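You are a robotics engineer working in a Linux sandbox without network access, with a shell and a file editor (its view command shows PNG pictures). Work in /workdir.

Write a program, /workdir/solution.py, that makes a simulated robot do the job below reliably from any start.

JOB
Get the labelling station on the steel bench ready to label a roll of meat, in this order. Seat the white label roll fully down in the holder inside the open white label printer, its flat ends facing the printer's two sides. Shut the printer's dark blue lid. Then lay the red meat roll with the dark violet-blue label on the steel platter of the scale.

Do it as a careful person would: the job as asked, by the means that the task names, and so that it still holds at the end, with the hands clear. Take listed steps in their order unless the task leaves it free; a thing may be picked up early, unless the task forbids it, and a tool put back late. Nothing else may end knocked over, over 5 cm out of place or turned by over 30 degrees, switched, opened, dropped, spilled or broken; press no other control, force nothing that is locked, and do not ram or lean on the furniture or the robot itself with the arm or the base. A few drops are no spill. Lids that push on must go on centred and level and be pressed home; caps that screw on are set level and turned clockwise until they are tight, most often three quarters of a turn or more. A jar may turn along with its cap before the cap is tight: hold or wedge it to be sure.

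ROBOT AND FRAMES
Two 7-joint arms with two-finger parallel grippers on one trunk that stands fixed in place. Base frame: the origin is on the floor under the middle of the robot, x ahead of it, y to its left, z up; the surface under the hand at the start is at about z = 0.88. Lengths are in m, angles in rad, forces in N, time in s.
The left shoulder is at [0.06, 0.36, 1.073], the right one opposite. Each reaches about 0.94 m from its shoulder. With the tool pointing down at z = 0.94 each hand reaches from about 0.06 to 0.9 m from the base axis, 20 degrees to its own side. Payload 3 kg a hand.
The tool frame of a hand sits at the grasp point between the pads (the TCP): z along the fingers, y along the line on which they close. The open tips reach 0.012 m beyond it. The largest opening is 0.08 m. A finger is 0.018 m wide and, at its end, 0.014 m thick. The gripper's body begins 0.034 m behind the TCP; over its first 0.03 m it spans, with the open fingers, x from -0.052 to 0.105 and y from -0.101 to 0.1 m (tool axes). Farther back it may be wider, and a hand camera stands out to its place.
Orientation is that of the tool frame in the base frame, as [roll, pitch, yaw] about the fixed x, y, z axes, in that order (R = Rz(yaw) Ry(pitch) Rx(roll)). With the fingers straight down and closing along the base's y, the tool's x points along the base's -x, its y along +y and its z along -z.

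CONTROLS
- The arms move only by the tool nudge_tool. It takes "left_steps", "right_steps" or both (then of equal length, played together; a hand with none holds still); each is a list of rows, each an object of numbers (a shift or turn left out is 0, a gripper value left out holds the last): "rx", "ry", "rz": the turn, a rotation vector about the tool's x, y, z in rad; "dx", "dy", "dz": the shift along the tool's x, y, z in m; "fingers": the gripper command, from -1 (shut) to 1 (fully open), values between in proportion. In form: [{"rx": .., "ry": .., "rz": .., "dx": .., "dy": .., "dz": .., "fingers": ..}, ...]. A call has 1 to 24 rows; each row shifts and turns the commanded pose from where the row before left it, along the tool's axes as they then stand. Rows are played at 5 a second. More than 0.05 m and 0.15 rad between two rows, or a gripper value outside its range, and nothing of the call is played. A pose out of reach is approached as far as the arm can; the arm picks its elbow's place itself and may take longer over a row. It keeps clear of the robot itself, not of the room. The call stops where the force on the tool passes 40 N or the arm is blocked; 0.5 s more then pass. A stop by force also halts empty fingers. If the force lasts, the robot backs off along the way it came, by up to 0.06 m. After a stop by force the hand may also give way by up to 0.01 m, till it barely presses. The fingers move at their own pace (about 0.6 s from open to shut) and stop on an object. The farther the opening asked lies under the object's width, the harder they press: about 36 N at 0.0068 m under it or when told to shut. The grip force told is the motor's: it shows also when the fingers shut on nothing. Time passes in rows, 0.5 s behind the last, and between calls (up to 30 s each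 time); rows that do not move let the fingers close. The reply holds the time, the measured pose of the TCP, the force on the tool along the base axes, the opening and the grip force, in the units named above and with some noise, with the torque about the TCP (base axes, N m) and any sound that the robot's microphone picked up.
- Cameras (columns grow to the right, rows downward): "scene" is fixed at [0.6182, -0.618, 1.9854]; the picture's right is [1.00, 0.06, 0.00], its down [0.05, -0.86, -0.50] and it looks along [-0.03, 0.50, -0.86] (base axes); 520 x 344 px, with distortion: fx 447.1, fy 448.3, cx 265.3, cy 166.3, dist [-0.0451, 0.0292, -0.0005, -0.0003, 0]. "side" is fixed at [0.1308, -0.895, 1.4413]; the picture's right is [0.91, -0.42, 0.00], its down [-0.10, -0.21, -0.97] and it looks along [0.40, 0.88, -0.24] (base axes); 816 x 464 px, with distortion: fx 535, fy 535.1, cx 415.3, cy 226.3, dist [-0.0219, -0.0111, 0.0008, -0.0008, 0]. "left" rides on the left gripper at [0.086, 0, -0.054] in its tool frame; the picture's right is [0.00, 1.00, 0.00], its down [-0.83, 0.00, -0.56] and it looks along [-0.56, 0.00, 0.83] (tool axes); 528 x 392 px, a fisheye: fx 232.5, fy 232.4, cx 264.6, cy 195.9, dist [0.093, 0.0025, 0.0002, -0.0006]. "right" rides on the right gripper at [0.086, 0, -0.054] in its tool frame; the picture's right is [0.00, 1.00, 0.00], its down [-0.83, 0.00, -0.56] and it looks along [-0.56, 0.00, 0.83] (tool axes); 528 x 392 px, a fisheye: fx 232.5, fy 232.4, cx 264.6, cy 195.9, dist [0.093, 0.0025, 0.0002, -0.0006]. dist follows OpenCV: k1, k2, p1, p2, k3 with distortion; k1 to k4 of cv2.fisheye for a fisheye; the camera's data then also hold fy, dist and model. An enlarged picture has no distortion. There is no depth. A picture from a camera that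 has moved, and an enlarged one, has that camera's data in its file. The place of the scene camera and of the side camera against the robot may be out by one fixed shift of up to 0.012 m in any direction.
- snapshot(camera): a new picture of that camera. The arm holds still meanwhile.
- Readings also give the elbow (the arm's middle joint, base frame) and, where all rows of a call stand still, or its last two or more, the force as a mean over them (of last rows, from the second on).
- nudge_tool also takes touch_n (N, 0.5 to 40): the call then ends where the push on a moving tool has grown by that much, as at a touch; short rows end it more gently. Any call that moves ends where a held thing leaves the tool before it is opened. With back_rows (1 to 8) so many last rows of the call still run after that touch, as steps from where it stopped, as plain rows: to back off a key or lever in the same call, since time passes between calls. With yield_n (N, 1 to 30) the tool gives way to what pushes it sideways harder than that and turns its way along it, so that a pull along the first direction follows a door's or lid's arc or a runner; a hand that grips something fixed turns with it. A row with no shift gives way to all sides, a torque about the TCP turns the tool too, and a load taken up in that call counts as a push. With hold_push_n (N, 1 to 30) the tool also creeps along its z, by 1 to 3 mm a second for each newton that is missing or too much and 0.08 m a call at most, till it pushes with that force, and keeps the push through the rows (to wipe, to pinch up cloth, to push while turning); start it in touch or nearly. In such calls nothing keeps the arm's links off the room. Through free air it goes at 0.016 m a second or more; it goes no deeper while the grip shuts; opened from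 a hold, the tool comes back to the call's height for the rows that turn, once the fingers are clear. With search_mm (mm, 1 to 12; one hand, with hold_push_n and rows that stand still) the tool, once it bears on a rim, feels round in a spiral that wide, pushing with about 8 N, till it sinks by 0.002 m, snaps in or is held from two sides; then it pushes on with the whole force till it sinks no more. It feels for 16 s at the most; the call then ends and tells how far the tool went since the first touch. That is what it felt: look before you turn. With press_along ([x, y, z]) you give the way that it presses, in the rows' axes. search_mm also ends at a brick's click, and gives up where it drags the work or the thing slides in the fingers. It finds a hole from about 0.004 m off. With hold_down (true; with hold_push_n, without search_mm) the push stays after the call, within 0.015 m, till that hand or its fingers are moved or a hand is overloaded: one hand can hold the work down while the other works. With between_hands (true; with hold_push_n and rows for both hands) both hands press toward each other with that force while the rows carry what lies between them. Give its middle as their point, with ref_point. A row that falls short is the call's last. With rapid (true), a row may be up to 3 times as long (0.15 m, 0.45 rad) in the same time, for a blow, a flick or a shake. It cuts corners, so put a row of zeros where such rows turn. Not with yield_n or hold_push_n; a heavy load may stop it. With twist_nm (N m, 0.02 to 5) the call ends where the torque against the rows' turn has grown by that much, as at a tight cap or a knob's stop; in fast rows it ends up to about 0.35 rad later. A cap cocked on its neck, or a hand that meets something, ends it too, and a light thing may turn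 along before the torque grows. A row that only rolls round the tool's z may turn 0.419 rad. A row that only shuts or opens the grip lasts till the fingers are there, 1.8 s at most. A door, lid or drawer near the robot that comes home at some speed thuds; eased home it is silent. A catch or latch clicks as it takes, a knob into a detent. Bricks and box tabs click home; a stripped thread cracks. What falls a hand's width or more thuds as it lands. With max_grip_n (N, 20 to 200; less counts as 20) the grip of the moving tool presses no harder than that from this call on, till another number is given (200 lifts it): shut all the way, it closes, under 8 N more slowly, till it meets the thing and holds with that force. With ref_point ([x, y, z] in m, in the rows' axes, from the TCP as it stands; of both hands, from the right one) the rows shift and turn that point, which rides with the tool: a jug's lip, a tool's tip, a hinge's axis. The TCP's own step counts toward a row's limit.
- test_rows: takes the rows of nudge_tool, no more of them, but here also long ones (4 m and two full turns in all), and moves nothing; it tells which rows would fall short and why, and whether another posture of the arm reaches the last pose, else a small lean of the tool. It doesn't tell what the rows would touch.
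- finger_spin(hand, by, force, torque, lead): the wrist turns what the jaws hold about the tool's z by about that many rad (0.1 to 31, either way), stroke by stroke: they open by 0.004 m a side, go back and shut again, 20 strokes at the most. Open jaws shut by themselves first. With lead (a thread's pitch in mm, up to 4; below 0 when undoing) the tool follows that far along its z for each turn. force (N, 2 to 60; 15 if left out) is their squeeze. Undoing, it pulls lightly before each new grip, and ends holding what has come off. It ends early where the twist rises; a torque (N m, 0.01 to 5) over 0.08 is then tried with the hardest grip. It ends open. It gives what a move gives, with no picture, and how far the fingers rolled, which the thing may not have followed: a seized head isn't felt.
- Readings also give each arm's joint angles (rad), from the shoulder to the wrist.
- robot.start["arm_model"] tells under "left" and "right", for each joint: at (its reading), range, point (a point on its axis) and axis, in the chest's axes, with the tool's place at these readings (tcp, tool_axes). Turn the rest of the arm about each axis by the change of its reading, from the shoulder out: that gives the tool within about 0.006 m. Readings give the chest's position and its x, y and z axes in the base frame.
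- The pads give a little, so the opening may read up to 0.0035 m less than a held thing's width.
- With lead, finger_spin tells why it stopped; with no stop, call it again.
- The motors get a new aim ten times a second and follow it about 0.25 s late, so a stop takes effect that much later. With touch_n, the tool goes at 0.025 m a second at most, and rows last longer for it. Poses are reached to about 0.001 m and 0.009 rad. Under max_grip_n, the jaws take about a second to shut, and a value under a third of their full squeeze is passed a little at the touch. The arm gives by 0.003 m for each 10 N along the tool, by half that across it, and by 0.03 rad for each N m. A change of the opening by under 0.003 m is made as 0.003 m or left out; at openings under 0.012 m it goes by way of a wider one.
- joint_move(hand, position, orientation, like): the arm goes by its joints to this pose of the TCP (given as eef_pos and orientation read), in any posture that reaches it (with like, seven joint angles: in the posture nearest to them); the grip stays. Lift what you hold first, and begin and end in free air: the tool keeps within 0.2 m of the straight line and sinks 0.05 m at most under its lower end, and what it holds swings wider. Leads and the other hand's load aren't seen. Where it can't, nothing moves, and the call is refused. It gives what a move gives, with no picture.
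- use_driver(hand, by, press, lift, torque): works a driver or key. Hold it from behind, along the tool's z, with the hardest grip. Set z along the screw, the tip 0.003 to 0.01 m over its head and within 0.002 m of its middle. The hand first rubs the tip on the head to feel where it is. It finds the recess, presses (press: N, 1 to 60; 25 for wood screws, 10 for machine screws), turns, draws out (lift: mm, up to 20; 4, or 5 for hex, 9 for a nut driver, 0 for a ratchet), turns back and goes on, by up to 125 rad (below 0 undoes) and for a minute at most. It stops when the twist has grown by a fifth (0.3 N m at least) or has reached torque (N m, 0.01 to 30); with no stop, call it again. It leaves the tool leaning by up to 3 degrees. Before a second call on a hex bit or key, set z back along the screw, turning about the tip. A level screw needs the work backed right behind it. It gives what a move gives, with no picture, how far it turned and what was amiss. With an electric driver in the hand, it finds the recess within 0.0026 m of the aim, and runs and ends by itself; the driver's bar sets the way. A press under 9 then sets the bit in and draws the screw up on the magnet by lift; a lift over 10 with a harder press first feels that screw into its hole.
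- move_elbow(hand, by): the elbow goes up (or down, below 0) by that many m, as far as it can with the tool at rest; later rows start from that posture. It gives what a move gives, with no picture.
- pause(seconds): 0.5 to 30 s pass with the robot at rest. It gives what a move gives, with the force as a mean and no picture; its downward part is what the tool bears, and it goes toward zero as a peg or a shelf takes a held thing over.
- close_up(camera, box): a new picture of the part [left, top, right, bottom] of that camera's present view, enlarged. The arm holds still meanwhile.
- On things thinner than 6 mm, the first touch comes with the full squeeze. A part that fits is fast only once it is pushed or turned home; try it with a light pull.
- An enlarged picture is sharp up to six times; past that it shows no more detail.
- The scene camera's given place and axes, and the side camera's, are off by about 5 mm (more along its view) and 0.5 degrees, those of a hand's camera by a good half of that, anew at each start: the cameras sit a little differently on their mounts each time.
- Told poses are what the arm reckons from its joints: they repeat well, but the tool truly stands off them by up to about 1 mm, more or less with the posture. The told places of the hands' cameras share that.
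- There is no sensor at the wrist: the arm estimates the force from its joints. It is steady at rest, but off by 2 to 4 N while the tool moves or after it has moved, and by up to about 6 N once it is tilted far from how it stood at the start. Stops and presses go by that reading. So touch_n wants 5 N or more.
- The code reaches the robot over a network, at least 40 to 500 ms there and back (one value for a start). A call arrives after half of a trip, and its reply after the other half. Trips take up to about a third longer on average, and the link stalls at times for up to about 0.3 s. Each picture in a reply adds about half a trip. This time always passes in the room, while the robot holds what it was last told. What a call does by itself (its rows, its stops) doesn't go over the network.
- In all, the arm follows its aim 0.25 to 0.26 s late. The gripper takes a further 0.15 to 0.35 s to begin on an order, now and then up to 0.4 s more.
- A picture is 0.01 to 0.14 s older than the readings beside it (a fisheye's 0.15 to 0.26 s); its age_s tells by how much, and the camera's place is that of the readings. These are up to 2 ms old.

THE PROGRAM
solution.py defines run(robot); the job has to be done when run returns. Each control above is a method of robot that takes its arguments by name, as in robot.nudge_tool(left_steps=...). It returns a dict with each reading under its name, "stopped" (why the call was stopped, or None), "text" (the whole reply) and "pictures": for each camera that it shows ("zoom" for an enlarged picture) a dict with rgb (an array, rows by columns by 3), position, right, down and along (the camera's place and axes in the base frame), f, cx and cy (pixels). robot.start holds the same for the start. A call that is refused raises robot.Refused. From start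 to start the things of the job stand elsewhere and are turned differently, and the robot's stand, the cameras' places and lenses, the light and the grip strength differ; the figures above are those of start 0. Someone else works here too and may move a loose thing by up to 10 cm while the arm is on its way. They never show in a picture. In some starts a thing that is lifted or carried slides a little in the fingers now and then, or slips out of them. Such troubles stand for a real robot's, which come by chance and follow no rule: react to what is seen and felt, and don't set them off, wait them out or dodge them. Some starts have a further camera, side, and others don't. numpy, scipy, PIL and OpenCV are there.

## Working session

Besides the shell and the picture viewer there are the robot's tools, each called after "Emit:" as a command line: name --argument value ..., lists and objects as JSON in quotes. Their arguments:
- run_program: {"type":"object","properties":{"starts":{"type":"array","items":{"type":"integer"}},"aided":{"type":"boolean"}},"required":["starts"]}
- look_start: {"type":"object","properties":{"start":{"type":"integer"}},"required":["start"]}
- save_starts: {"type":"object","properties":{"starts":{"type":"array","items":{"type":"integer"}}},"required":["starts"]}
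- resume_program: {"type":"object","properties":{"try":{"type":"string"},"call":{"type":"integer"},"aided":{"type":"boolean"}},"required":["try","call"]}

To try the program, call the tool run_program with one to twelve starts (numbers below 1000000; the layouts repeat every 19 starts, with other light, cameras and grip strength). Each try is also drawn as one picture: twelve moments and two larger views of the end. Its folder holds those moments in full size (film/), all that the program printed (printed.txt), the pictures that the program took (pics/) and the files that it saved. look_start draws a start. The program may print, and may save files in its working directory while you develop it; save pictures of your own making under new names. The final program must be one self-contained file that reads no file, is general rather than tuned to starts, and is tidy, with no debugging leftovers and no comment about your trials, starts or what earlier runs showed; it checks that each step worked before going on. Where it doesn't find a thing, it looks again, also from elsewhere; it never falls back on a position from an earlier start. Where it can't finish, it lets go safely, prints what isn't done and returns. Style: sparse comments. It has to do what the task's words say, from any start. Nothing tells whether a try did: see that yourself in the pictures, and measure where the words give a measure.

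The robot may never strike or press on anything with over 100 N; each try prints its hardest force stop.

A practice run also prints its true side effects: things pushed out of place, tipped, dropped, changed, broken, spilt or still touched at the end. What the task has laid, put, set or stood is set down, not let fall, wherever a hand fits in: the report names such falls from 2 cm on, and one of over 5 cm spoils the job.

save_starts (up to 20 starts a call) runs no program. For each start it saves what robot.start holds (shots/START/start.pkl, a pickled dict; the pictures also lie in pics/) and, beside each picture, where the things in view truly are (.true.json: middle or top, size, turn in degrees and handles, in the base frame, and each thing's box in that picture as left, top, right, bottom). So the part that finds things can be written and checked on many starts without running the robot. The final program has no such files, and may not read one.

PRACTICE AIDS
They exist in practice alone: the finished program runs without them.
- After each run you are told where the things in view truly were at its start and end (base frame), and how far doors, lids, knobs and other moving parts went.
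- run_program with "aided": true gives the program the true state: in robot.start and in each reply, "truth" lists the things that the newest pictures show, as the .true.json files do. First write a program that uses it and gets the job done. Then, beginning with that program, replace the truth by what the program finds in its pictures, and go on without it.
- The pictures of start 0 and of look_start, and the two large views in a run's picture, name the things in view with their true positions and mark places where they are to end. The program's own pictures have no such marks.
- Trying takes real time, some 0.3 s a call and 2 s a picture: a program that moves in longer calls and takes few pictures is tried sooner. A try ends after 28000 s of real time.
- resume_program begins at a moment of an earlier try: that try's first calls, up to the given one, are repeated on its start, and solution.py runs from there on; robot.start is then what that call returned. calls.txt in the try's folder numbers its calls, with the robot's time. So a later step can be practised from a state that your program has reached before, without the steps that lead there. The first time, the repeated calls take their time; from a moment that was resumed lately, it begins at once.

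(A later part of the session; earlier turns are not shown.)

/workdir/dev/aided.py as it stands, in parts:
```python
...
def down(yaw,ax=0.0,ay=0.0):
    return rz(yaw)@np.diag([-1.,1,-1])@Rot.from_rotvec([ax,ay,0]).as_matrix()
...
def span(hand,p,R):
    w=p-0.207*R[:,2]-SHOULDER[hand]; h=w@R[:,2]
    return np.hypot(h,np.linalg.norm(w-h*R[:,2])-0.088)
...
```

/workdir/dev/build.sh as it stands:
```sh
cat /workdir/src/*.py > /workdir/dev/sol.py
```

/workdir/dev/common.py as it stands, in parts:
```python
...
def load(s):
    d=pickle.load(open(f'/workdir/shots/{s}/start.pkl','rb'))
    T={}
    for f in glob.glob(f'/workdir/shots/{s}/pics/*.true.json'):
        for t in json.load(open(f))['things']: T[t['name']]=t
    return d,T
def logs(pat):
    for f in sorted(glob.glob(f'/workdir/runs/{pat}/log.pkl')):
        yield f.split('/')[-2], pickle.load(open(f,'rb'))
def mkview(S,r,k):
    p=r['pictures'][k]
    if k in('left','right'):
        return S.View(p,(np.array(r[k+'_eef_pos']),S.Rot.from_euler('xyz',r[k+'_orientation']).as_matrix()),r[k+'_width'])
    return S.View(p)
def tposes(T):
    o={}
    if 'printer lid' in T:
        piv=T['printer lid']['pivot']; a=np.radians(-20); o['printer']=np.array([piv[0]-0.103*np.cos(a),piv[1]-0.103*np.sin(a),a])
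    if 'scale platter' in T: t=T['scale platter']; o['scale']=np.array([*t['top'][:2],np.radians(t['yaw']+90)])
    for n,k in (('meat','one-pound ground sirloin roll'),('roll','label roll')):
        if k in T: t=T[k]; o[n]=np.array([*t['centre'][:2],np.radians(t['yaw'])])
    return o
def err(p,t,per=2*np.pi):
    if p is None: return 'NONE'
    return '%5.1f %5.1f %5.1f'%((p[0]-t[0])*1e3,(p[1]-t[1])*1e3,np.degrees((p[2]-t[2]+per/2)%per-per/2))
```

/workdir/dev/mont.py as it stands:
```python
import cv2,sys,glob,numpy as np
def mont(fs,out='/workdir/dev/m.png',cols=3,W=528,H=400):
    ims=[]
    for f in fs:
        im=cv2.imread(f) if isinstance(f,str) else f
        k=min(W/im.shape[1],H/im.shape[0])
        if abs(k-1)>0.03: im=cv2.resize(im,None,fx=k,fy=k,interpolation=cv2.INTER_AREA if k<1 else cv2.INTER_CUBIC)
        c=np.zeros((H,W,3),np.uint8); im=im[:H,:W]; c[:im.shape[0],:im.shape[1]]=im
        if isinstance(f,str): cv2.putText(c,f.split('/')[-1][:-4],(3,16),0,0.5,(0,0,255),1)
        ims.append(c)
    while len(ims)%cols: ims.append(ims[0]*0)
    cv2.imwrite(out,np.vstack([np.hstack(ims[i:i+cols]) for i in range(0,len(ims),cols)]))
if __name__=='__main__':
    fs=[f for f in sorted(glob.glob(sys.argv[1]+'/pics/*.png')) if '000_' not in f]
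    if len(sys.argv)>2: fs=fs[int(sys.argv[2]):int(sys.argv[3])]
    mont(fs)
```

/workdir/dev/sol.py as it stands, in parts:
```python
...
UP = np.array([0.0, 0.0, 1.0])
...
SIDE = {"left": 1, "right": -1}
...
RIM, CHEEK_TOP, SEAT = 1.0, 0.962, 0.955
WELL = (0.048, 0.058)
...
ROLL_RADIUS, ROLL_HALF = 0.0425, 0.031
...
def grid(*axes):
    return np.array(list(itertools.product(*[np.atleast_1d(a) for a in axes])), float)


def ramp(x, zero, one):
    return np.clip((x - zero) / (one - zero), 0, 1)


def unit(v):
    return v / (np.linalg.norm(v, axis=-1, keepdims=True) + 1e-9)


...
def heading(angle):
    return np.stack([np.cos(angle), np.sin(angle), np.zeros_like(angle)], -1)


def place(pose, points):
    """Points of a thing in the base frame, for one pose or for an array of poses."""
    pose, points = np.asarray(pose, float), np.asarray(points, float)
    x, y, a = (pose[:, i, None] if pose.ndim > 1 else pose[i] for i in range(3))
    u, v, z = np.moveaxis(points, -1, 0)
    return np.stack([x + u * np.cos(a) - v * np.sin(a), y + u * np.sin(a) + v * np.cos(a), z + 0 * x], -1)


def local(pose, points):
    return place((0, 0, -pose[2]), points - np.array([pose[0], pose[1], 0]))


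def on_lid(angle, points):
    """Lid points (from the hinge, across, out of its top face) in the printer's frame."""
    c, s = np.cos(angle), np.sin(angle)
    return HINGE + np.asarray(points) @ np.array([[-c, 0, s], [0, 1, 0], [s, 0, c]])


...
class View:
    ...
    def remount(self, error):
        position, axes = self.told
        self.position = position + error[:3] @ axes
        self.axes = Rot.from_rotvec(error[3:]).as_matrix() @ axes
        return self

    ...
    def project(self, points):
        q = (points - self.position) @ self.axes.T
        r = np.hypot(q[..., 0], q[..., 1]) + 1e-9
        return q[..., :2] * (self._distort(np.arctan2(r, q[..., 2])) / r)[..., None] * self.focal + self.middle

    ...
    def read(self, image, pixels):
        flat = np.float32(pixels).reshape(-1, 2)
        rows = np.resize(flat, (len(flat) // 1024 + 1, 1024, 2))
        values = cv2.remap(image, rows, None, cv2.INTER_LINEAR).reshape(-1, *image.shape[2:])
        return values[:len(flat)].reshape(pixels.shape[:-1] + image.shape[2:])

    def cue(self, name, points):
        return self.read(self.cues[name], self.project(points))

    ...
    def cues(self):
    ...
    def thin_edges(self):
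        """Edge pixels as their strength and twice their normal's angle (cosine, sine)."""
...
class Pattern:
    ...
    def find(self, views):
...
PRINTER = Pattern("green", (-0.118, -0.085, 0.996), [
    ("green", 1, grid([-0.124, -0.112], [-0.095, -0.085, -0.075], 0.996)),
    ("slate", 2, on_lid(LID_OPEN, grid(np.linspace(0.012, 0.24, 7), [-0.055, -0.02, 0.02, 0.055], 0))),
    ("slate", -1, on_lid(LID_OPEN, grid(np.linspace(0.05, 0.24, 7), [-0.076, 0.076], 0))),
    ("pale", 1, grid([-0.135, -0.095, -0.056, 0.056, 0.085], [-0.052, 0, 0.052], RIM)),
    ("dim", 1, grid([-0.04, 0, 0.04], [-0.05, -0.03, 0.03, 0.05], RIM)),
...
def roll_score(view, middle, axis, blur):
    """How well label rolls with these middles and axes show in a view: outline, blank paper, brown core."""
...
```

View /workdir/dev/m.png

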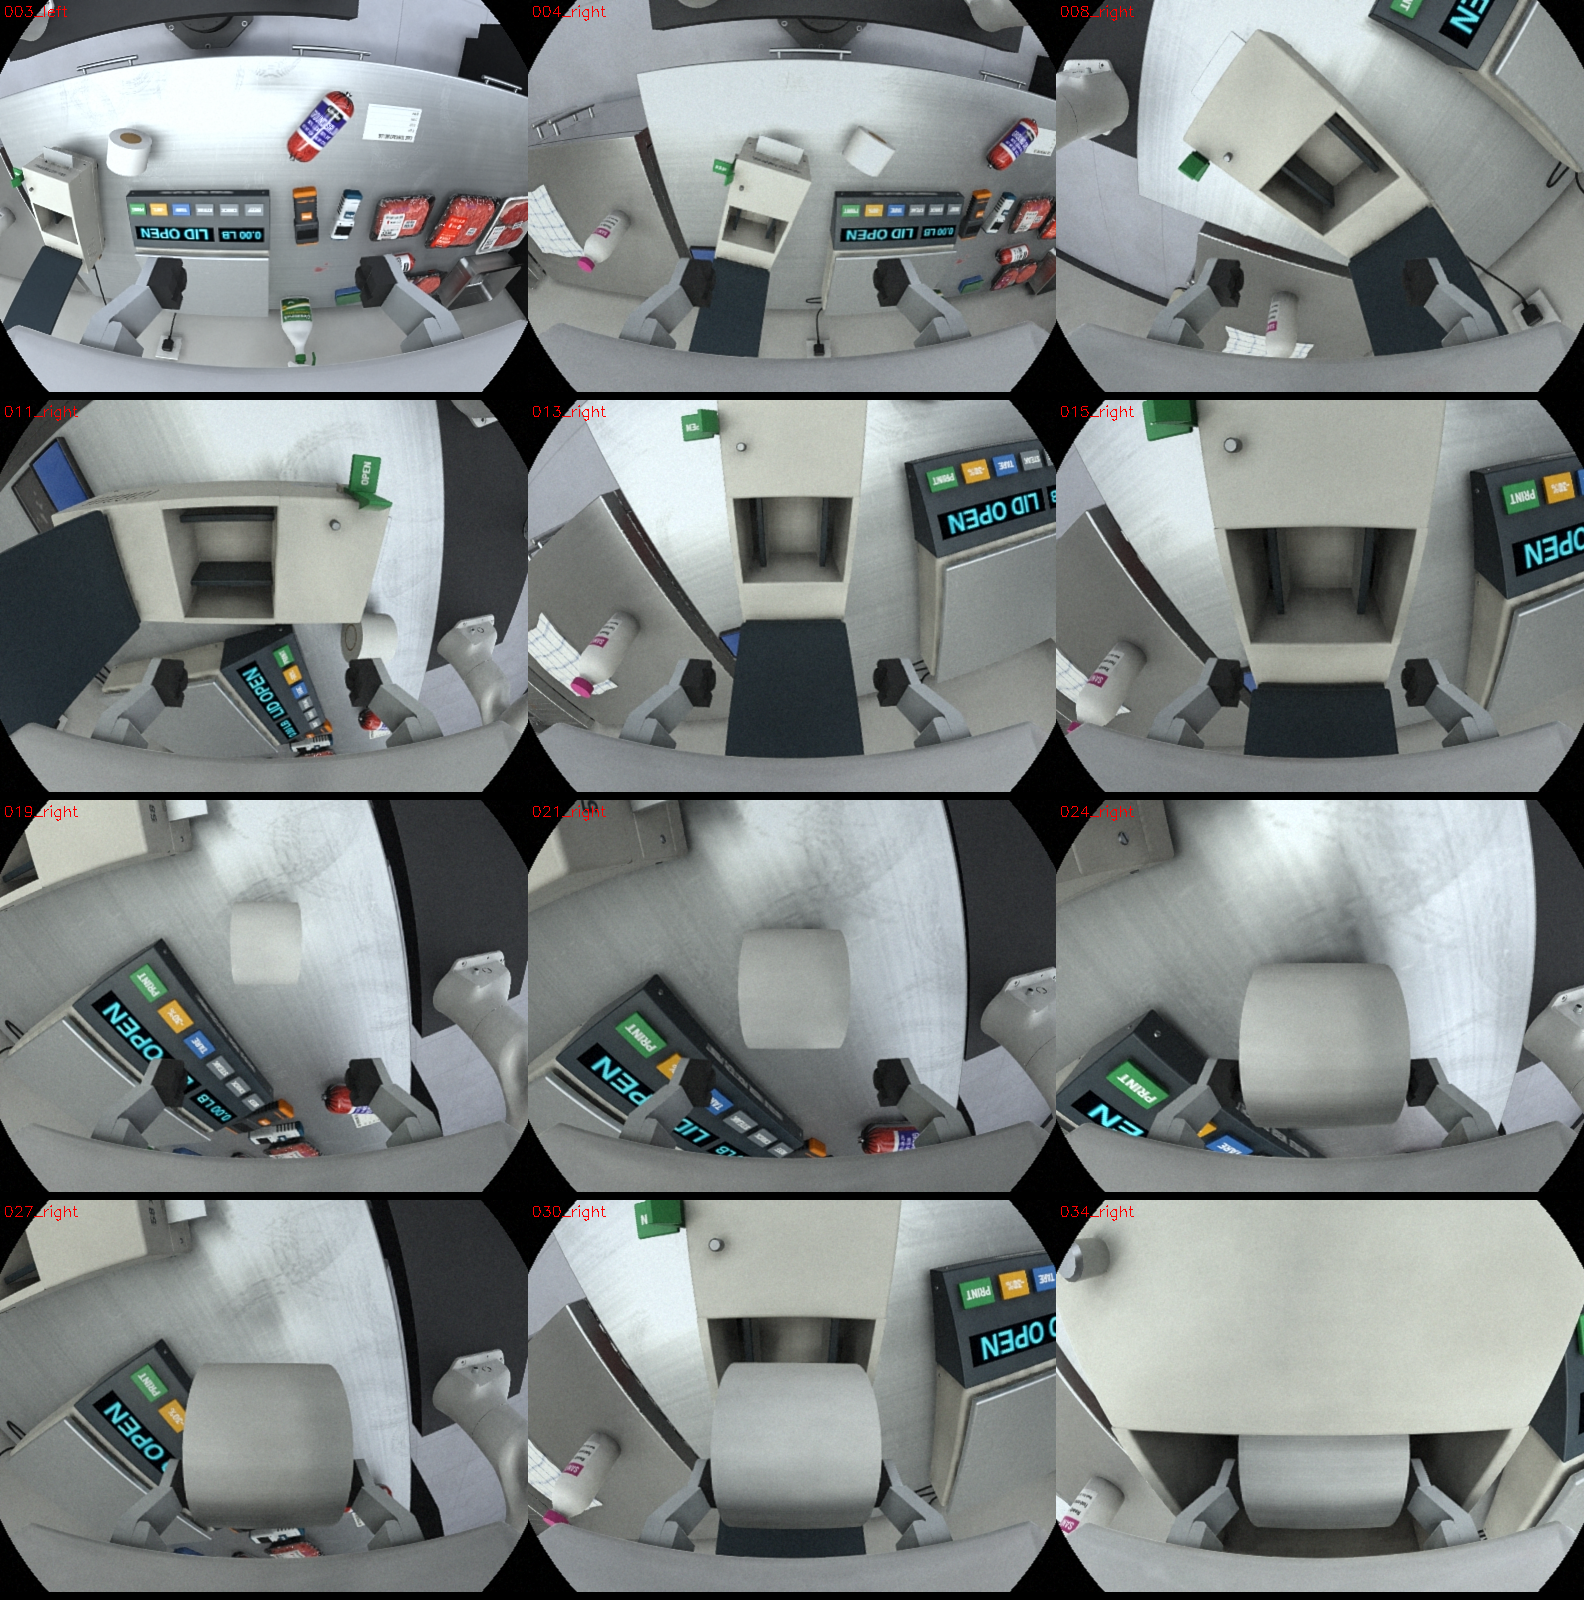

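```bash
cd /workdir && cat > src/d_fit.py <<'EOF'


def rim_edges():
    """Points round the well's mouth, with the way out of the well at each."""
    along = np.linspace(-0.85, 0.85, 12)
    points = np.vstack([grid([-1, 1], along, 1), grid(along, [-1, 1], 1)]) * (*WELL, RIM)
    return points, np.vstack([grid([-1, 1], 0 * along, 0), grid(0 * along, [-1, 1], 0)])


def fit_well(views, pose):
    """The printer's pose and the camera's mounting error from the well's rim in several views."""
    points, outward = rim_edges()
    spread = np.r_[0.03, 0.03, 0.2, [0.002] * 3, [0.005] * 3]
    state = first = np.r_[pose, np.zeros(6)]

    def pixels(state, points):
        return np.array([view.remount(state[3:]).project(place(state[:3], points)) for view in views])

    for reach in (7, 5, 3, 2):
        offsets = np.arange(-reach, reach + 0.1, 0.25)
        here = pixels(state, points)
        tangent = unit(pixels(state, points + 1e-3 * np.cross(UP, outward)) - here)
        normal = unit(pixels(state, points + 1e-3 * outward) - here)
        normal = unit(normal - tangent * np.sum(normal * tangent, -1, keepdims=True))
        found, weight = [], []
        for view, p, n in zip(views, here, normal):
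            line = p[:, None] + offsets[:, None] * n[:, None]
            inner, outer = (view.read(view.cues["light"], line + s * n[:, None]) for s in (-0.7, 0.7))
            rise = (outer - inner) * outer * (view.read(view.cues["seen"], line).min(1, keepdims=True) > 0.9)
            found.append(p + offsets[rise.argmax(1), None] * n)
            weight.append(ramp(rise.max(1), 0.005, 0.04))
        found, weight = np.array(found), np.array(weight)

        def misses(state):
            return np.sum((pixels(state, points) - found) * normal, -1)

        state = least_squares(lambda s: np.r_[(weight * misses(s)).ravel() / 0.7, (s - first) / spread],
                              state, x_scale=spread, loss="soft_l1").x
    return state[:3], state[3:], np.mean((np.abs(misses(state)) < 1) & (weight > 0.3))
EOF
sh dev/build.sh; cat > dev/t4.py <<'EOF'
import sys,time; sys.path.insert(0,'/workdir/dev')
from common import *
import sol as S
np.set_printoptions(precision=1,suppress=True,linewidth=160)
for name,log in logs('00[67]*'):
    tp=tposes({t['name']:t for t in log[0][1]['truth']})
    V={tag:mkview(S,r,'right') for tag,r in log if tag.startswith('p_')}
    t=time.time()
    p0=S.PRINTER.find(list(V.values()))
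    print(name,'pattern',err(p0,tp['printer']),np.round(S.PRINTER.last,2)*10)
    for keys in (list(V),['p_90','p_high','p_low'],['p_m50','p_high','p_low'],['p_high','p_low']):
        p,m,q=S.fit_well([V[k] for k in keys],p0)
        print('    ',len(keys),err(p,tp['printer']),m[:3]*1e3,np.degrees(m[3:])*10,'%.2f'%q,'%.1fs'%(time.time()-t))
EOF
python3 dev/t4.py
```

```text
006_start1 pattern  -4.3  -3.7   1.7 [7.2 7.9 7.8 6.7]
     4  -2.0  -0.1   0.2 [ 1.3 -0.2  3.5] [ 1.7 -4.4  0.1] 0.98 0.3s
     3  -1.9  -0.0  -0.0 [ 1.6 -0.2  3.5] [ 2.2 -3.6 -1.1] 0.98 0.3s
     3  -2.5  -0.3   0.1 [ 1.4 -0.6  3.2] [ 2.2 -2.6 -1. ] 1.00 0.4s
     2  -4.1  -1.3  -0.0 [-0.1 -1.5  2.5] [ 2.  -2.4 -1.4] 1.00 0.4s
006_start2 pattern  -0.2  -1.0  -0.3 [7.5 7.9 8.  6.4]
     4  -1.8  -0.5   0.3 [-3.  -1.1  1.7] [ 4.4 -4.6  3.6] 0.98 0.3s
     3  -1.5  -0.9  -0.4 [-2.3 -0.7  1.8] [ 3.8 -1.  -1.5] 0.99 0.3s
     3  -1.9   0.6  -0.3 [-1.2 -1.1  1.7] [ 2.6 -1.5 -2.1] 1.00 0.4s
     2  -1.1   1.9  -0.3 [ 0.  -1.   1.8] [ 3.  -2.3 -1.6] 1.00 0.4s
006_start3 pattern   0.8  -1.0   0.8 [7.5 7.8 7.9 6.7]
     4  -1.4  -1.1  -0.2 [-0.2 -2.3  3.2] [ 0.6 -0.1 -2.1] 1.00 0.3s
     3  -1.5  -0.8  -0.0 [-0.4 -2.7  3. ] [ 2.2 -1.4 -1. ] 1.00 0.3s
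     3  -1.6  -1.6   0.0 [-1.1 -2.2  3.5] [ 0.7 -1.5 -1.4] 1.00 0.4s
     2  -0.3  -0.6   0.1 [-0.  -1.7  3.9] [ 1.3 -2.2 -1.3] 1.00 0.4s
007_start10 pattern  -1.3  -2.7   0.6 [7.3 7.9 7.8 6.7]
     4  -1.9   0.6   0.7 [-0.8  0.5  3. ] [ 0.4 -2.6  3.7] 1.00 0.3s
     3  -1.7   0.3   0.3 [-0.5  0.9  3.2] [-0.6 -0.2 -0.2] 1.00 0.3s
     3  -2.0   1.4   0.3 [0.4 0.4 2.8] [-0.6 -0.3 -0.3] 1.00 0.4s
     2  -4.1   1.5   0.3 [-0.1 -1.   1.9] [-1.3 -0.2 -0.2] 1.00 0.4sTraceback (most recent call last):
  File "/workdir/dev/t4.py", line 9, in <module>
    p0=S.PRINTER.find(list(V.values()))
  File "/workdir/dev/sol.py", line 237, in find
    seeds = np.vstack([v.cast(np.argwhere(v.cues[self.seed_cue] > 0.5)[:, ::-1], self.seed_point[2]) for v in views])
    return _nx.concatenate(arrs, 0, dtype=dtype, casting=casting)
           ~~~~~~~~~~~~~~~^^^^^^^^^^^^^^^^^^^^^^^^^^^^^^^^^^^^^^^
ValueError: need at least one array to concatenate
```

```bash
cd /workdir && cat runs/007_start11/printed.txt | head; cat > dev/t5.py <<'EOF'
import sys,time; sys.path.insert(0,'/workdir/dev')
from common import *
import sol as S
from sol import *
np.set_printoptions(precision=2,suppress=True,linewidth=160)
D=[]
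points,outward=rim_edges()
for name,log in logs('00[67]*'):
    T={t['name']:t for t in log[0][1]['truth']}
    tp=tposes(T)
    V=[mkview(S,r,'right') for tag,r in log if tag.startswith('p_')]
    if not V: continue
    print(name,T['printer lid']['pivot'],T['label bay'], tp['printer'])
    p,m,q=fit_well(V,tp['printer'])
    pix=lambda P:np.array([v.project(place(p,P)) for v in V])
    here=pix(points); tg=unit(pix(points+1e-3*np.cross(UP,outward))-here); n=unit(pix(points+1e-3*outward)-here); n=unit(n-tg*np.sum(n*tg,-1,keepdims=True))
    F=[];W=[]; off=np.arange(-2.5,2.6,0.1)
    for v,pp,nn in zip(V,here,n):
        line=pp[:,None]+off[:,None]*nn[:,None]
        a,b=(v.read(v.cues['light'],line+s*nn[:,None]) for s in(-0.7,0.7))
        F.append(pp+off[(b-a).argmax(1),None]*nn); W.append(ramp((b-a).max(1),0.005,0.04))
    D.append((V,tp['printer'],np.array(F),np.array(W),n,m))
N=len(D)
def res(x):
    g=x[:5]; out=[]
    P=points.copy(); P[:,0]=P[:,0]/WELL[0]*g[0]+g[3]; P[:,1]=P[:,1]/WELL[1]*g[1]+g[4]; P[:,2]=g[2]
    for i,(V,p,F,W,n,m) in enumerate(D):
        s=x[5+9*i:14+9*i]
        out+= [(W*np.sum((np.array([v.remount(s[3:]).project(place(p+s[:3],P)) for v in V])-F)*n,-1)).ravel()/0.5, s/np.r_[0.0007,0.0007,0.003,[0.002]*3,[0.005]*3]]
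    return np.concatenate(out)
x0=np.r_[0.048,0.058,1.0,0,0,np.zeros(9*N)]
r=least_squares(res,x0,loss='soft_l1',x_scale=0.002)
print(r.x[:5]*1e3); print(r.x[5:].reshape(N,9)*1e3)
EOF
python3 dev/t5.py
```

```text
Traceback (most recent call last):
  File "solution.py", line 142, in run
    try: j.run()
         ~~~~~^^
  File "solution.py", line 71, in run
    bay=np.array(s.T['label bay']['top'])*[1,1,0]
006_start1 [0.664, -0.214, 1.007] {'name': 'label bay', 'top': [0.567, -0.178, 0.911], 'size': [0.068, 0.096], 'yaw': -110.0} [ 0.57 -0.18 -0.35]
006_start2 [0.664, -0.164, 1.007] {'name': 'label bay', 'top': [0.567, -0.128, 0.911], 'size': [0.068, 0.096], 'yaw': -110.0} [ 0.57 -0.13 -0.35]
006_start3 [0.664, -0.214, 1.007] {'name': 'label bay', 'top': [0.567, -0.178, 0.911], 'size': [0.068, 0.096], 'yaw': -110.0} [ 0.57 -0.18 -0.35]
007_start10 [0.714, -0.214, 1.007] {'name': 'label bay', 'top': [0.617, -0.178, 0.911], 'size': [0.068, 0.096], 'yaw': -110.0} [ 0.62 -0.18 -0.35]
007_start4 [0.664, -0.264, 1.007] {'name': 'label bay', 'top': [0.567, -0.228, 0.911], 'size': [0.068, 0.096], 'yaw': -110.0} [ 0.57 -0.23 -0.35]
007_start5 [0.664, -0.214, 1.007] {'name': 'label bay', 'top': [0.567, -0.178, 0.911], 'size': [0.068, 0.096], 'yaw': -110.0} [ 0.57 -0.18 -0.35]
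007_start6 [0.614, -0.264, 1.007] {'name': 'label bay', 'top': [0.517, -0.228, 0.911], 'size': [0.068, 0.096], 'yaw': -110.0} [ 0.52 -0.23 -0.35]
007_start7 [0.614, -0.214, 1.007] {'name': 'label bay', 'top': [0.517, -0.178, 0.911], 'size': [0.068, 0.096], 'yaw': -110.0} [ 0.52 -0.18 -0.35]
007_start8 [0.664, -0.214, 1.007] {'name': 'label bay', 'top': [0.567, -0.178, 0.911], 'size': [0.068, 0.096], 'yaw': -110.0} [ 0.57 -0.18 -0.35]
007_start9 [0.614, -0.264, 1.007] {'name': 'label bay', 'top': [0.517, -0.228, 0.911], 'size': [0.068, 0.096], 'yaw': -110.0} [ 0.52 -0.23 -0.35]
[  47.71   57.7  1001.94   -1.48   -0.51]
[[ -0.3   -0.12   1.83   1.27   1.22   2.15   1.79  -7.79  -0.54]
 [ -0.13  -0.53   4.22  -2.86   0.2    0.45   6.68  -7.68   6.13]
 [  0.18  -1.13  -2.42  -0.25  -1.01   1.93   0.37  -0.52  -3.48]
 [ -0.24   0.59  10.02  -0.63   1.68   1.53   0.38  -3.36   4.41]
 [  0.38  -0.87   1.38  -2.66  -0.95  -5.67   6.78  -7.56  -4.24]
 [  0.1    0.66  11.56   0.45   1.79  -0.78   1.36  -7.73   0.2 ]
 [  0.64  -0.17  -0.03   0.99   0.41   4.09   1.2   -0.75  -6.04]
 [ -1.1    0.58   0.53   1.24   0.74   1.47   2.69  -2.29  -3.63]
 [ -0.26  -0.04 -21.86  -1.06   1.72  -6.98   4.49   9.83 -28.99]
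 [  0.44   0.79   1.47  -1.95   4.53  -0.02  -4.63   2.42  -0.29]]
```

```bash
cd /workdir && cat > dev/t6.py <<'EOF'
import sys,time; sys.path.insert(0,'/workdir/dev')
from common import *
from sol import *
np.set_printoptions(precision=2,suppress=True,linewidth=160)
for name,log in logs('007_start[458]'):
    print(name)
    for tag,r in log[1:]:
        for k,p in r['pictures'].items():
            if k not in SIDE: continue
            R=Rot.from_euler('xyz',r[k+'_orientation']).as_matrix(); P=np.array(r[k+'_eef_pos'])
            A=np.array([p['right'],p['down'],p['along']])
            print('  ',tag,(R.T@(p['position']-P))*1e3,(A@R)[0]*1e3,p.get('age_s'))
print(log[3][1].keys()); print({k:v for k,v in log[3][1]['pictures']['right'].items() if k!='rgb'})
EOF
python3 dev/t6.py; sed -n 1,30p runs/007_start8/calls.txt | cut -c1-150
```

```text
007_start4
   survey [ 84.99   0.05 -54.47] [   0.5  1000.      0.51] 0.191
   survey [ 86.01  -0.75 -54.13] [  -0.51 1000.     -0.89] 0.211
   p_m50 [ 85.7   -0.39 -54.13] [   2.1  1000.01   -0.99] 0.231
   p_90 [ 87.    -0.09 -54.67] [  -0.15 1000.03    1.81] 0.228
   p_high [ 86.18  -0.89 -54.2 ] [  2.25 999.94   0.09] 0.232
   p_low [ 86.16  -0.29 -54.4 ] [  0.35 999.98  -0.81] 0.217
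   r_high [ 86.99  -0.11 -54.26] [ -1.54 999.99  -0.29] 0.204
   r_low [ 86.72  -0.37 -54.23] [  0.35 999.98  -0.39] 0.233
   r_at [ 86.76  -0.06 -54.53] [  -0.28 1000.06   -0.09] 0.209
   r_held [ 86.78   0.18 -54.6 ] [  0.55 999.92   1.51] 0.218
   r_over [ 86.64  -0.53 -53.63] [  -0.4  1000.03    1.31] 0.211
   r_in [ 86.37  -0.4  -54.27] [   0.77 1000.03   -0.59] 0.23
   r_seated [ 86.29  -0.55 -54.04] [   0.55 1000.      0.09] 0.212
   shut [ 86.25  -0.48 -54.27] [  -0.56 1000.04   -0.5 ] 0.227
   m_high [ 85.46   0.88 -54.5 ] [  0.89 999.97  -0.81] 0.185
   m_low [ 85.23   0.63 -54.83] [ -0.6  999.98  -1.09] 0.204
   m_at [ 85.21   1.03 -54.57] [  -0.83 1000.03    0.09] 0.176
   m_held [ 85.4    1.07 -54.47] [  -0.69 1000.05   -0.89] 0.18
   m_over [ 86.3    0.78 -54.9 ] [   0.4  1000.     -2.49] 0.202
   m_done [ 85.5    0.34 -54.9 ] [  -1.91 1000.03    1.29] 0.188
007_start5
   survey [ 84.79   0.57 -54.87] [   1.39 1000.     -1.4 ] 0.252
   survey [ 85.09  -0.62 -54.87] [   1.49 1000.     -1.51] 0.194
   p_m50 [ 85.52   0.09 -53.9 ] [   0.66 1000.      3.19] 0.206
   p_90 [ 86.85  -0.35 -54.6 ] [  -1.87 1000.     -0.21] 0.213
   p_high [ 85.94  -0.85 -54.4 ] [   4.33 1000.05   -2.39] 0.195
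   p_low [ 85.59  -0.23 -54.36] [   0.76 1000.02   -2.4 ] 0.189
   r_high [ 86.08  -0.32 -54.4 ] [ -1.64 999.91  -4.89] 0.211
   r_low [ 86.17  -0.62 -54.83] [   1.15 1000.01   -2.19] 0.215
   r_at [ 86.51  -1.12 -54.33] [   1.15 1000.01   -2.29] 0.207
   r_held [ 86.23  -0.6  -54.66] [  -0.3  1000.02   -0.61] 0.198
   r_over [ 85.86  -0.66 -54.37] [   3.11 1000.02   -0.8 ] 0.213
   r_in [ 86.04  -0.76 -54.3 ] [   1.7  1000.02   -0.99] 0.204
   r_seated [ 86.09  -0.62 -54.06] [  1.06 999.92  -1.3 ] 0.201
   shut [ 86.31  -0.37 -54.27] [   1.3  1000.08    0.31] 0.196
   m_high [ 85.96   0.03 -54.03] [   1.41 1000.03   -2.89] 0.197
   m_low [ 85.84  -0.76 -54.5 ] [  1.69 999.95  -1.71] 0.214
   m_at [ 85.44  -0.47 -54.2 ] [  1.69 999.95  -1.71] 0.208
   m_held [ 85.3   -0.32 -54.5 ] [   0.25 1000.04   -1.41] 0.188
   m_over [ 86.68  -0.86 -54.61] [   2.78 1000.01   -0.41] 0.212
   m_done [ 86.63  -0.58 -54.31] [   1.72 1000.06   -0.7 ] 0.198
007_start8
   survey [ 86.2   -1.92 -54.9 ] [   1.19 1000.     -0.41] 0.24
   survey [ 87.41  -0.38 -53.73] [   1.19 1000.     -0.79] 0.242
   p_m50 [ 86.51  -0.74 -54.13] [   3.24 1000.02   -0.5 ] 0.211
   p_90 [ 86.44   0.93 -54.33] [  -2.03 1000.     -1.51] 0.215
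   p_high [ 86.68  -0.11 -54.2 ] [   0.89 1000.01    0.49] 0.238
   p_low [ 86.62   0.02 -54.4 ] [  -0.82 1000.      0.89] 0.221
   r_high [ 87.21   0.32 -53.46] [  1.47 999.98  -0.4 ] 0.21
   r_low [ 86.58  -0.04 -54.57] [  1.57 999.99  -0.7 ] 0.216
   r_at [ 86.91   0.37 -54.8 ] [  -0.72 1000.     -1.79] 0.235
   r_held [ 87.76   0.45 -54.6 ] [ -0.44 999.99  -0.79] 0.21
   r_over [ 86.72  -0.53 -54.1 ] [   0.06 1000.01    0.29] 0.239
   r_in [ 86.68  -0.13 -54.46] [   0.68 1000.08    0.19] 0.227
   r_seated [ 86.97  -0.22 -54.35] [  0.64 999.99  -0.49] 0.231
   shut [ 86.38  -0.18 -54.43] [   0.87 1000.01    0.69] 0.219
   m_high [ 86.49   0.73 -54.7 ] [ -0.39 999.91  -0.89] 0.215
   m_low [ 86.39   0.91 -54.41] [ -0.16 999.99  -0.61] 0.235
   m_at [ 86.42   0.25 -54.5 ] [   0.87 1000.03   -2.39] 0.233
   m_held [ 86.37   0.78 -54.5 ] [   0.87 1000.03   -2.19] 0.221
   m_over [ 86.51   0.71 -54.1 ] [ -1.26 999.94  -2.59] 0.213
   m_done [ 86.62   0.52 -54.58] [  2.02 999.97  -0.11] 0.227
dict_keys(['stopped', 'text', 'clock', 'left_eef_pos', 'left_orientation', 'left_contact_force', 'left_torque', 'left_width', 'left_gripper_force', 'left_joint angles', 'left_elbow', 'right_eef_pos', 'right_orientation', 'right_contact_force', 'right_torque', 'right_width', 'right_gripper_force', 'right_joint angles', 'right_elbow', "right joints allow a turn about the tool's z of", 'chest position', 'chest axes', 'truth', 'pictures', 'taken'])
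{'position': array([ 0.51, -0.07,  1.21]), 'right': array([0.91, 0.41, 0.  ]), 'down': array([ 0.34, -0.76,  0.56]), 'along': array([ 0.23, -0.51, -0.83]), 'f': 232.5, 'cx': 264.6, 'cy': 195.9, 'fy': 232.4, 'dist': array([ 0.09,  0.  ,  0.  , -0.  ]), 'model': 'fisheye', 'age_s': 0.211}
1 1.6 s nudge_tool
2 3.0 s nudge_tool
3 3.2 s snapshot
4 3.3 s snapshot
5 5.5 s nudge_tool
6 7.9 s nudge_tool
7 8.0 s snapshot
8 12.1 s nudge_tool
9 12.2 s snapshot
10 15.3 s nudge_tool
11 15.4 s snapshot
12 16.7 s nudge_tool
13 16.8 s snapshot
14 17.9 s nudge_tool
15 20.6 s nudge_tool
16 20.7 s snapshot
17 22.0 s nudge_tool
18 22.1 s snapshot
19 25.0 s nudge_tool
20 25.1 s snapshot
21 26.9 s nudge_tool
22 28.8 s nudge_tool
23 28.9 s snapshot
24 33.4 s nudge_tool
25 33.5 s snapshot
26 34.4 s nudge_tool
27 39.4 s nudge_tool
28 39.5 s snapshot
29 41.2 s nudge_tool
30 46.1 s nudge_tool
```

```bash
cd /workdir && cat > dev/t4.py <<'EOF'
import sys,time; sys.path.insert(0,'/workdir/dev')
from common import *
from mont import mont
import sol as S
np.set_printoptions(precision=1,suppress=True,linewidth=160)
ims=[]
for name,log in logs('00[67]*'):
    V={tag:mkview(S,r,'right') for tag,r in log if tag.startswith('p_')}
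    if not V: continue
    tp=tposes({t['name']:t for t in log[0][1]['truth']})
    t=time.time()
    p0=S.PRINTER.find(list(V.values()))
    p,m,q=S.fit_well(list(V.values()),p0)
    print(name,'pattern',err(p0,tp['printer']),'|',err(p,tp['printer']),m[:3]*1e3,np.degrees(m[3:])*10,'%.2f'%q,'%.1fs'%(time.time()-t))
    if name[-1] in '58':
        for v in V.values():
            im=cv2.resize(v.rgb[...,::-1],None,fx=2,fy=2,interpolation=cv2.INTER_CUBIC)
            px=v.remount(m).project(S.place(p,S.rim_edges()[0]))*2+0.5
            for q in px: cv2.circle(im,tuple(np.int32(np.round(q))),1,(0,0,255),-1)
            c=np.int32(px.mean(0)); ims.append(im[max(0,c[1]-160):c[1]+160,c[0]-220:c[0]+220])
mont(ims,cols=4,W=440,H=320)
EOF
python3 dev/t4.py
```

```text
006_start1 pattern  -4.3  -3.7   1.7 |  -2.0  -0.1   0.2 [ 1.3 -0.2  3.5] [ 1.7 -4.4  0.1] 0.98 0.3s
006_start2 pattern  -0.2  -1.0  -0.3 |  -1.8  -0.5   0.3 [-3.  -1.1  1.7] [ 4.4 -4.6  3.6] 0.98 0.3s
006_start3 pattern   0.8  -1.0   0.8 |  -1.4  -1.1  -0.2 [-0.2 -2.3  3.2] [ 0.6 -0.1 -2.1] 1.00 0.3s
007_start10 pattern  -1.3  -2.7   0.6 |  -1.9   0.6   0.7 [-0.8  0.5  3. ] [ 0.4 -2.6  3.7] 1.00 0.3s
007_start4 pattern   2.7  -1.7   0.0 |  -1.2  -0.9   0.2 [-2.6 -2.1 -4.3] [ 4.1 -4.4 -1.5] 0.98 0.3s
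007_start5 pattern  -1.2  -2.0   1.4 |  -1.5   0.7   0.8 [0.4 0.8 0.5] [ 0.5 -4.6  1.3] 1.00 0.3s
007_start6 pattern  -4.3  -2.7   1.7 |  -1.0  -0.1   0.2 [ 0.8 -0.9  5.4] [ 1.2 -1.2 -2.2] 0.99 0.3s
007_start7 pattern  -2.5  -3.6   0.9 |  -2.8   0.6   0.1 [ 1.2 -0.6  2.8] [ 2.1 -1.2 -2.1] 0.99 0.3s
007_start8 pattern  -0.3   1.3   1.1 |  -1.9  -0.1  -1.4 [-0.9  0.6 -5.4] [  2.7   6.4 -17.3] 1.00 0.3s
007_start9 pattern  -1.5  -0.6   0.3 |  -1.2   0.8   0.1 [-1.9  3.3  1.3] [-2.2  1.5 -0.1] 0.99 0.3s
```

View /workdir/dev/m.png

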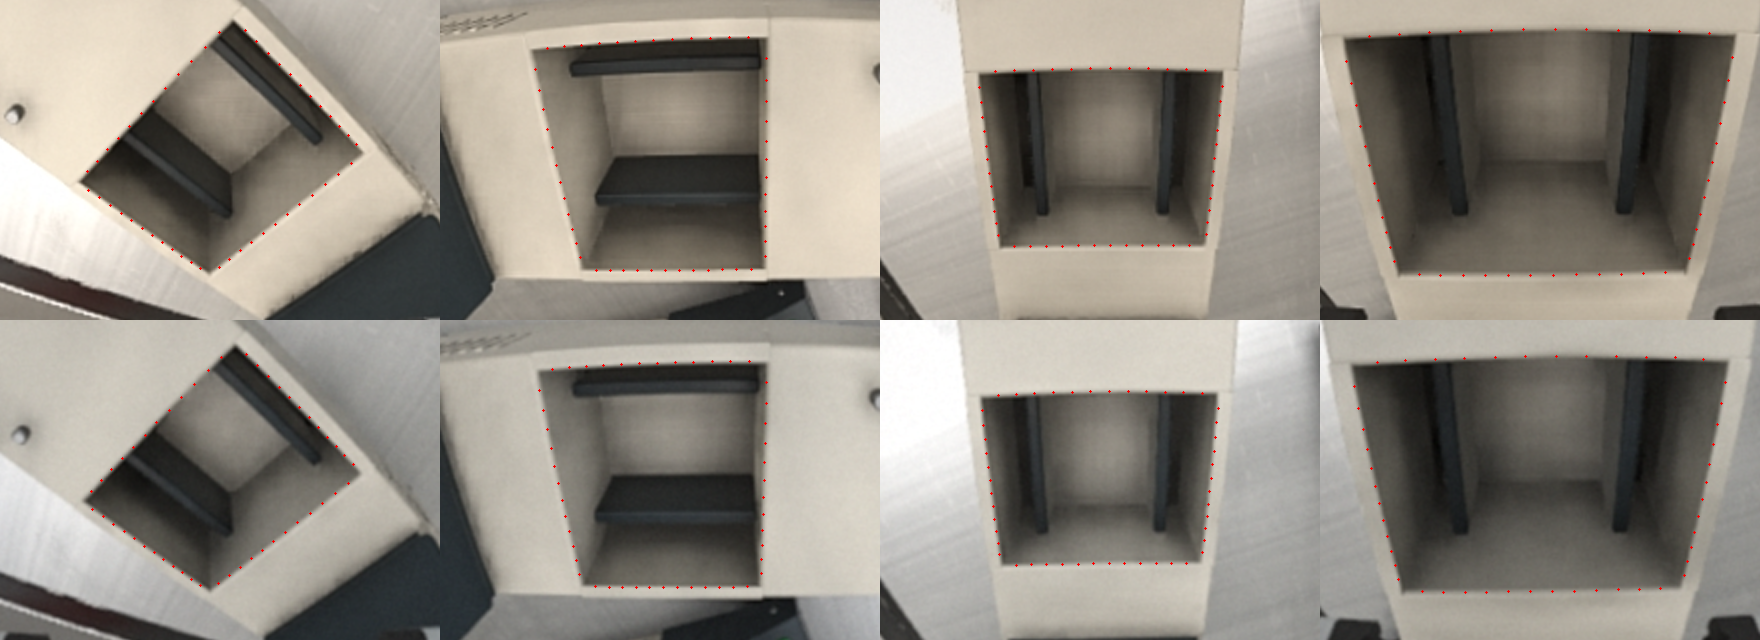

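```bash
cd /workdir && cat > dev/t7.py <<'EOF'
import sys,time; sys.path.insert(0,'/workdir/dev')
from common import *
from aided import span,down,split
import sol as S
np.set_printoptions(precision=3,suppress=True,linewidth=160)
for s in range(19):
    d,T=load(s); tp=tposes(T); m=tp['meat']; c=np.r_[m[:2],0.914]
    r=np.r_[tp['roll'][:2],0.951]
    f=lambda ax,ay:max(span('left',c,down(m[2],k*ax,k*ay)) for k in(-1,1))
    print(s,d['chest position'],'meat',m[:2],'up %.3f roll.3 %.3f pitch.2 %.3f  right %.3f'%(f(0,0),f(.3,0),f(0,.2),span('right',c+[0,0,.14],down(0))),'| roll',r[:2],'%.3f %.3f'%(span('right',r,down(0)),span('right',r+[0,0,.145],down(0))),S.local(tp['printer'],r)[:2],'| pl',tp['scale'][:2])
EOF
python3 dev/t7.py
cat > dev/t8.py <<'EOF'
import sys,time; sys.path.insert(0,'/workdir/dev')
from common import *
from sol import *
import sol as S
np.set_printoptions(precision=1,suppress=True,linewidth=160)
for name,log in logs('00[67]*'):
    V=[mkview(S,r,'right') for tag,r in log if tag.startswith('p_')]
    if not V: continue
    tp=tposes({t['name']:t for t in log[0][1]['truth']})
    p,m,q=fit_well(V,tp['printer']); out=name
    for tag,r in log:
        if tag not in('r_held','r_over','r_seated','shut','p_high'): continue
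        v=mkview(S,r,'right').remount(m); T={t['name']:t for t in r['truth']}
        P=np.array(r['right_eef_pos']); R=Rot.from_euler('xyz',r['right_orientation']).as_matrix()
        if tag in('r_held','r_over'):
            G=grid(np.arange(-0.025,0.025,0.001),0,np.arange(0.01,0.055,0.001))
            sc=roll_score(v,P+G@R.T,np.tile(R[:,1],(len(G),1)),2.0)
            out+=' | %s %.2f %s'%(tag[2:],sc.max(),(G[sc.argmax()]-R.T@(T['label roll']['centre']-P))[::2]*1e3)
        if tag in('r_seated','p_high'):
            G=grid(np.arange(-0.008,0.0081,0.002),np.arange(-0.004,0.0041,0.001),np.arange(0.94,1.02,0.002))
            sc=roll_score(v,place(p,G),np.tile(heading(p[2]+np.pi/2),(len(G),1)),1.5)
            out+=' | %s %.2f %s'%(tag[2:],sc.max(),G[sc.argmax()]*1e3)
        if tag in('shut','p_high'):
            A=np.arange(0,112,3); L=np.linspace(0.03,0.24,12)
            sc=np.array([v.cue('slate',place(p,on_lid(np.radians(a),grid(L,[-0.055,0,0.055],0)))).mean()-v.cue('slate',place(p,on_lid(np.radians(a),grid(L,[-0.071,0.071],0)))).mean() for a in A])
            out+=' lid %d %.2f'%(A[sc.argmax()],sc.max())
    print(out)
EOF
python3 dev/t8.py
```

```text
0 [0.0, -0.0, 1.073] meat [0.265 0.261] up 0.148 roll.3 0.200 pitch.2 0.180  right 0.596 | roll [ 0.401 -0.099] 0.352 0.412 [-0.188  0.176] | pl [0.766 0.021]
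1 [0.0001, 0.0, 1.0729] meat [0.389 0.263] up 0.259 roll.3 0.286 pitch.2 0.302  right 0.645 | roll [ 0.299 -0.142] 0.250 0.329 [-0.265 -0.057] | pl [0.816 0.171]
2 [-0.0001, 0.0001, 1.0729] meat [0.301 0.136] up 0.246 roll.3 0.298 pitch.2 0.276  right 0.500 | roll [ 0.301 -0.014] 0.344 0.405 [-0.289  0.017] | pl [0.816 0.221]
3 [0.0002, 0.0001, 1.073] meat [0.44  0.392] up 0.297 roll.3 0.363 pitch.2 0.307  right 0.778 | roll [0.439 0.074] 0.496 0.540 [-0.207  0.194] | pl [0.759 0.164]
4 [-0.0, 0.0, 1.073] meat [0.388 0.382] up 0.245 roll.3 0.291 pitch.2 0.280  right 0.747 | roll [0.424 0.   ] 0.432 0.482 [-0.213  0.166] | pl [0.816 0.121]
5 [-0.0001, 0.0001, 1.073] meat [0.332 0.281] up 0.201 roll.3 0.228 pitch.2 0.243  right 0.637 | roll [0.434 0.072] 0.491 0.535 [-0.211  0.19 ] | pl [0.816 0.171]
6 [-0.0001, 0.0, 1.0729] meat [0.357 0.22 ] up 0.245 roll.3 0.298 pitch.2 0.275  right 0.594 | roll [ 0.359 -0.037] 0.362 0.421 [-0.214  0.126] | pl [0.767 0.107]
7 [0.0, -0.0001, 1.0729] meat [0.35  0.234] up 0.233 roll.3 0.282 pitch.2 0.266  right 0.603 | roll [0.42  0.047] 0.463 0.510 [-0.169  0.179] | pl [0.766 0.171]
8 [-0.0, 0.0001, 1.0729] meat [0.335 0.399] up 0.196 roll.3 0.257 pitch.2 0.217  right 0.743 | roll [0.399 0.253] 0.618 0.654 [-0.306  0.348] | pl [0.816 0.171]
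9 [0.0001, -0.0002, 1.0731] meat [0.27  0.283] up 0.144 roll.3 0.188 pitch.2 0.181  right 0.618 | roll [0.316 0.002] 0.365 0.423 [-0.268  0.148] | pl [0.869 0.136]
10 [-0.0001, 0.0002, 1.0729] meat [0.492 0.252] up 0.361 roll.3 0.417 pitch.2 0.386  right 0.687 | roll [0.518 0.031] 0.521 0.563 [-0.165  0.163] | pl [0.866 0.171]
11 [-0.0, -0.0, 1.073] meat [0.426 0.249] up 0.298 roll.3 0.361 pitch.2 0.316  right 0.650 | roll [0.379 0.001] 0.403 0.456 [-0.255  0.152] | pl [0.816 0.121]
12 [0.0001, -0.0, 1.0731] meat [0.317 0.298] up 0.183 roll.3 0.242 pitch.2 0.207  right 0.646 | roll [0.395 0.054] 0.453 0.501 [-0.194  0.177] | pl [0.766 0.171]
13 [0.0, 0.0, 1.0731] meat [0.38  0.434] up 0.245 roll.3 0.311 pitch.2 0.256  right 0.791 | roll [0.291 0.043] 0.386 0.441 [-0.288  0.131] | pl [0.766 0.171]
14 [0.0001, -0.0, 1.0732] meat [0.371 0.275] up 0.239 roll.3 0.305 pitch.2 0.251  right 0.647 | roll [0.337 0.11 ] 0.465 0.512 [-0.298  0.146] | pl [0.812 0.211]
15 [0.0, 0.0001, 1.0727] meat [0.424 0.326] up 0.282 roll.3 0.322 pitch.2 0.319  right 0.714 | roll [0.434 0.003] 0.441 0.490 [-0.187  0.125] | pl [0.816 0.171]
16 [-0.0, 0.0002, 1.073] meat [0.28  0.352] up 0.141 roll.3 0.207 pitch.2 0.150  right 0.684 | roll [0.276 0.122] 0.448 0.497 [-0.33  0.2 ] | pl [0.766 0.171]
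17 [0.0, 0.0002, 1.0729] meat [0.467 0.273] up 0.332 roll.3 0.353 pitch.2 0.374  right 0.691 | roll [ 0.35  -0.058] 0.341 0.403 [-0.31   0.069] | pl [0.866 0.121]
18 [0.0003, 0.0, 1.073] meat [0.323 0.258] up 0.200 roll.3 0.224 pitch.2 0.243  right 0.613 | roll [0.44  0.066] 0.490 0.535 [-0.22   0.233] | pl [0.838 0.12 ]
006_start1 | high 0.11 [  8.  -4. 984.] lid 93 0.58 | held 0.31 [0.3 0.7] | over 0.37 [-5.  11.1] | seated 0.32 [  8.   1. 950.] lid 90 0.60
006_start2 | high 0.16 [  8.   0. 984.] lid 93 0.58 | held 0.47 [0.5 2.7] | over 0.26 [0.3 1.3] | seated 0.28 [  4.  -1. 958.] lid 105 0.02
006_start3 | high 0.11 [  2.   1. 988.] lid 93 0.58 | held 0.49 [-2.3  1.2] | over 0.43 [-3.9  7.3] | seated 0.34 [  8.   0. 958.] lid 84 0.36
007_start10 | high 0.13 [  4.   3. 940.] lid 96 0.58 | held 0.42 [ 0.8 -0.3] | over 0.36 [-0.6  5.8] | seated 0.31 [  4.   1. 960.] lid 6 0.98
007_start4 | high 0.12 [ -2.   0. 946.] lid 105 0.58 | held 0.38 [-9.1 19.3] | over 0.30 [-2.2  5.2] | seated 0.27 [  8.   2. 960.] lid 6 0.97
007_start5 | high 0.19 [  8.   2. 984.] lid 93 0.58 | held 0.32 [-8.9 24.2] | over 0.38 [-4.5 10.6] | seated 0.30 [  6.   1. 958.] lid 6 0.97
007_start6 | high 0.14 [  4.   4. 948.] lid 93 0.58 | held 0.51 [-0.4  0.3] | over 0.35 [-11.  21.] | seated 0.34 [   6.   -4. 1018.] lid 6 0.99
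007_start7 | high 0.17 [  -6.    4. 1008.] lid 93 0.58 | held 0.39 [ 1.5 -0.4] | over 0.31 [-20.8  23.1] | seated 0.29 [   6.    3. 1004.] lid 6 0.98
007_start8 | high 0.10 [  6.   4. 940.] lid 111 0.58 | held 0.39 [-7.2 15.2] | over 0.28 [0.9 0.6] | seated 0.37 [  8.   1. 956.] lid 3 0.92
007_start9 | high 0.10 [  8.   1. 986.] lid 96 0.58 | held 0.51 [-0.7  1.8] | over 0.36 [-4.6 10.7] | seated 0.34 [  6.   2. 960.] lid 6 0.94
```

```bash
cd /workdir && cat > dev/t9.py <<'EOF'
import sys,time; sys.path.insert(0,'/workdir/dev')
from common import *
from sol import *
from mont import mont
import sol as S
ims=[]
for name,log in logs('007_start[567]'):
    V=[mkview(S,r,'right') for tag,r in log if tag.startswith('p_')]
    tp=tposes({t['name']:t for t in log[0][1]['truth']})
    p,m,q=fit_well(V,tp['printer'])
    for tag,r in log:
        if tag not in('r_over','r_seated'): continue
        v=mkview(S,r,'right').remount(m); T={t['name']:t for t in r['truth']}
        c=np.array(T['label roll']['centre']); a=heading(np.array(np.radians(T['label roll']['yaw']))); b=np.cross(UP,a)
        th=np.linspace(0,2*np.pi,40)[:,None]
        pts=np.vstack([c+s*ROLL_HALF*a+ROLL_RADIUS*(np.cos(th)*b+np.sin(th)*UP) for s in(-1,1)])
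        im=cv2.resize(v.rgb[...,::-1],None,fx=2,fy=2,interpolation=cv2.INTER_CUBIC)
        e=cv2.resize(np.uint8(np.dstack([v.thin_edges[...,0]*255]*2+[~v.valid*120])),None,fx=2,fy=2)
        for q in v.project(pts)*2+0.5: cv2.circle(im,tuple(np.int32(np.round(q))),1,(0,0,255),-1)
        y=280 if tag=='r_over' else 190
        ims+=[im[y:y+420,310:750],e[y:y+420,310:750]]
mont(ims,cols=4,W=440,H=420)
EOF
python3 dev/t9.py
```

```text
(no output)
```

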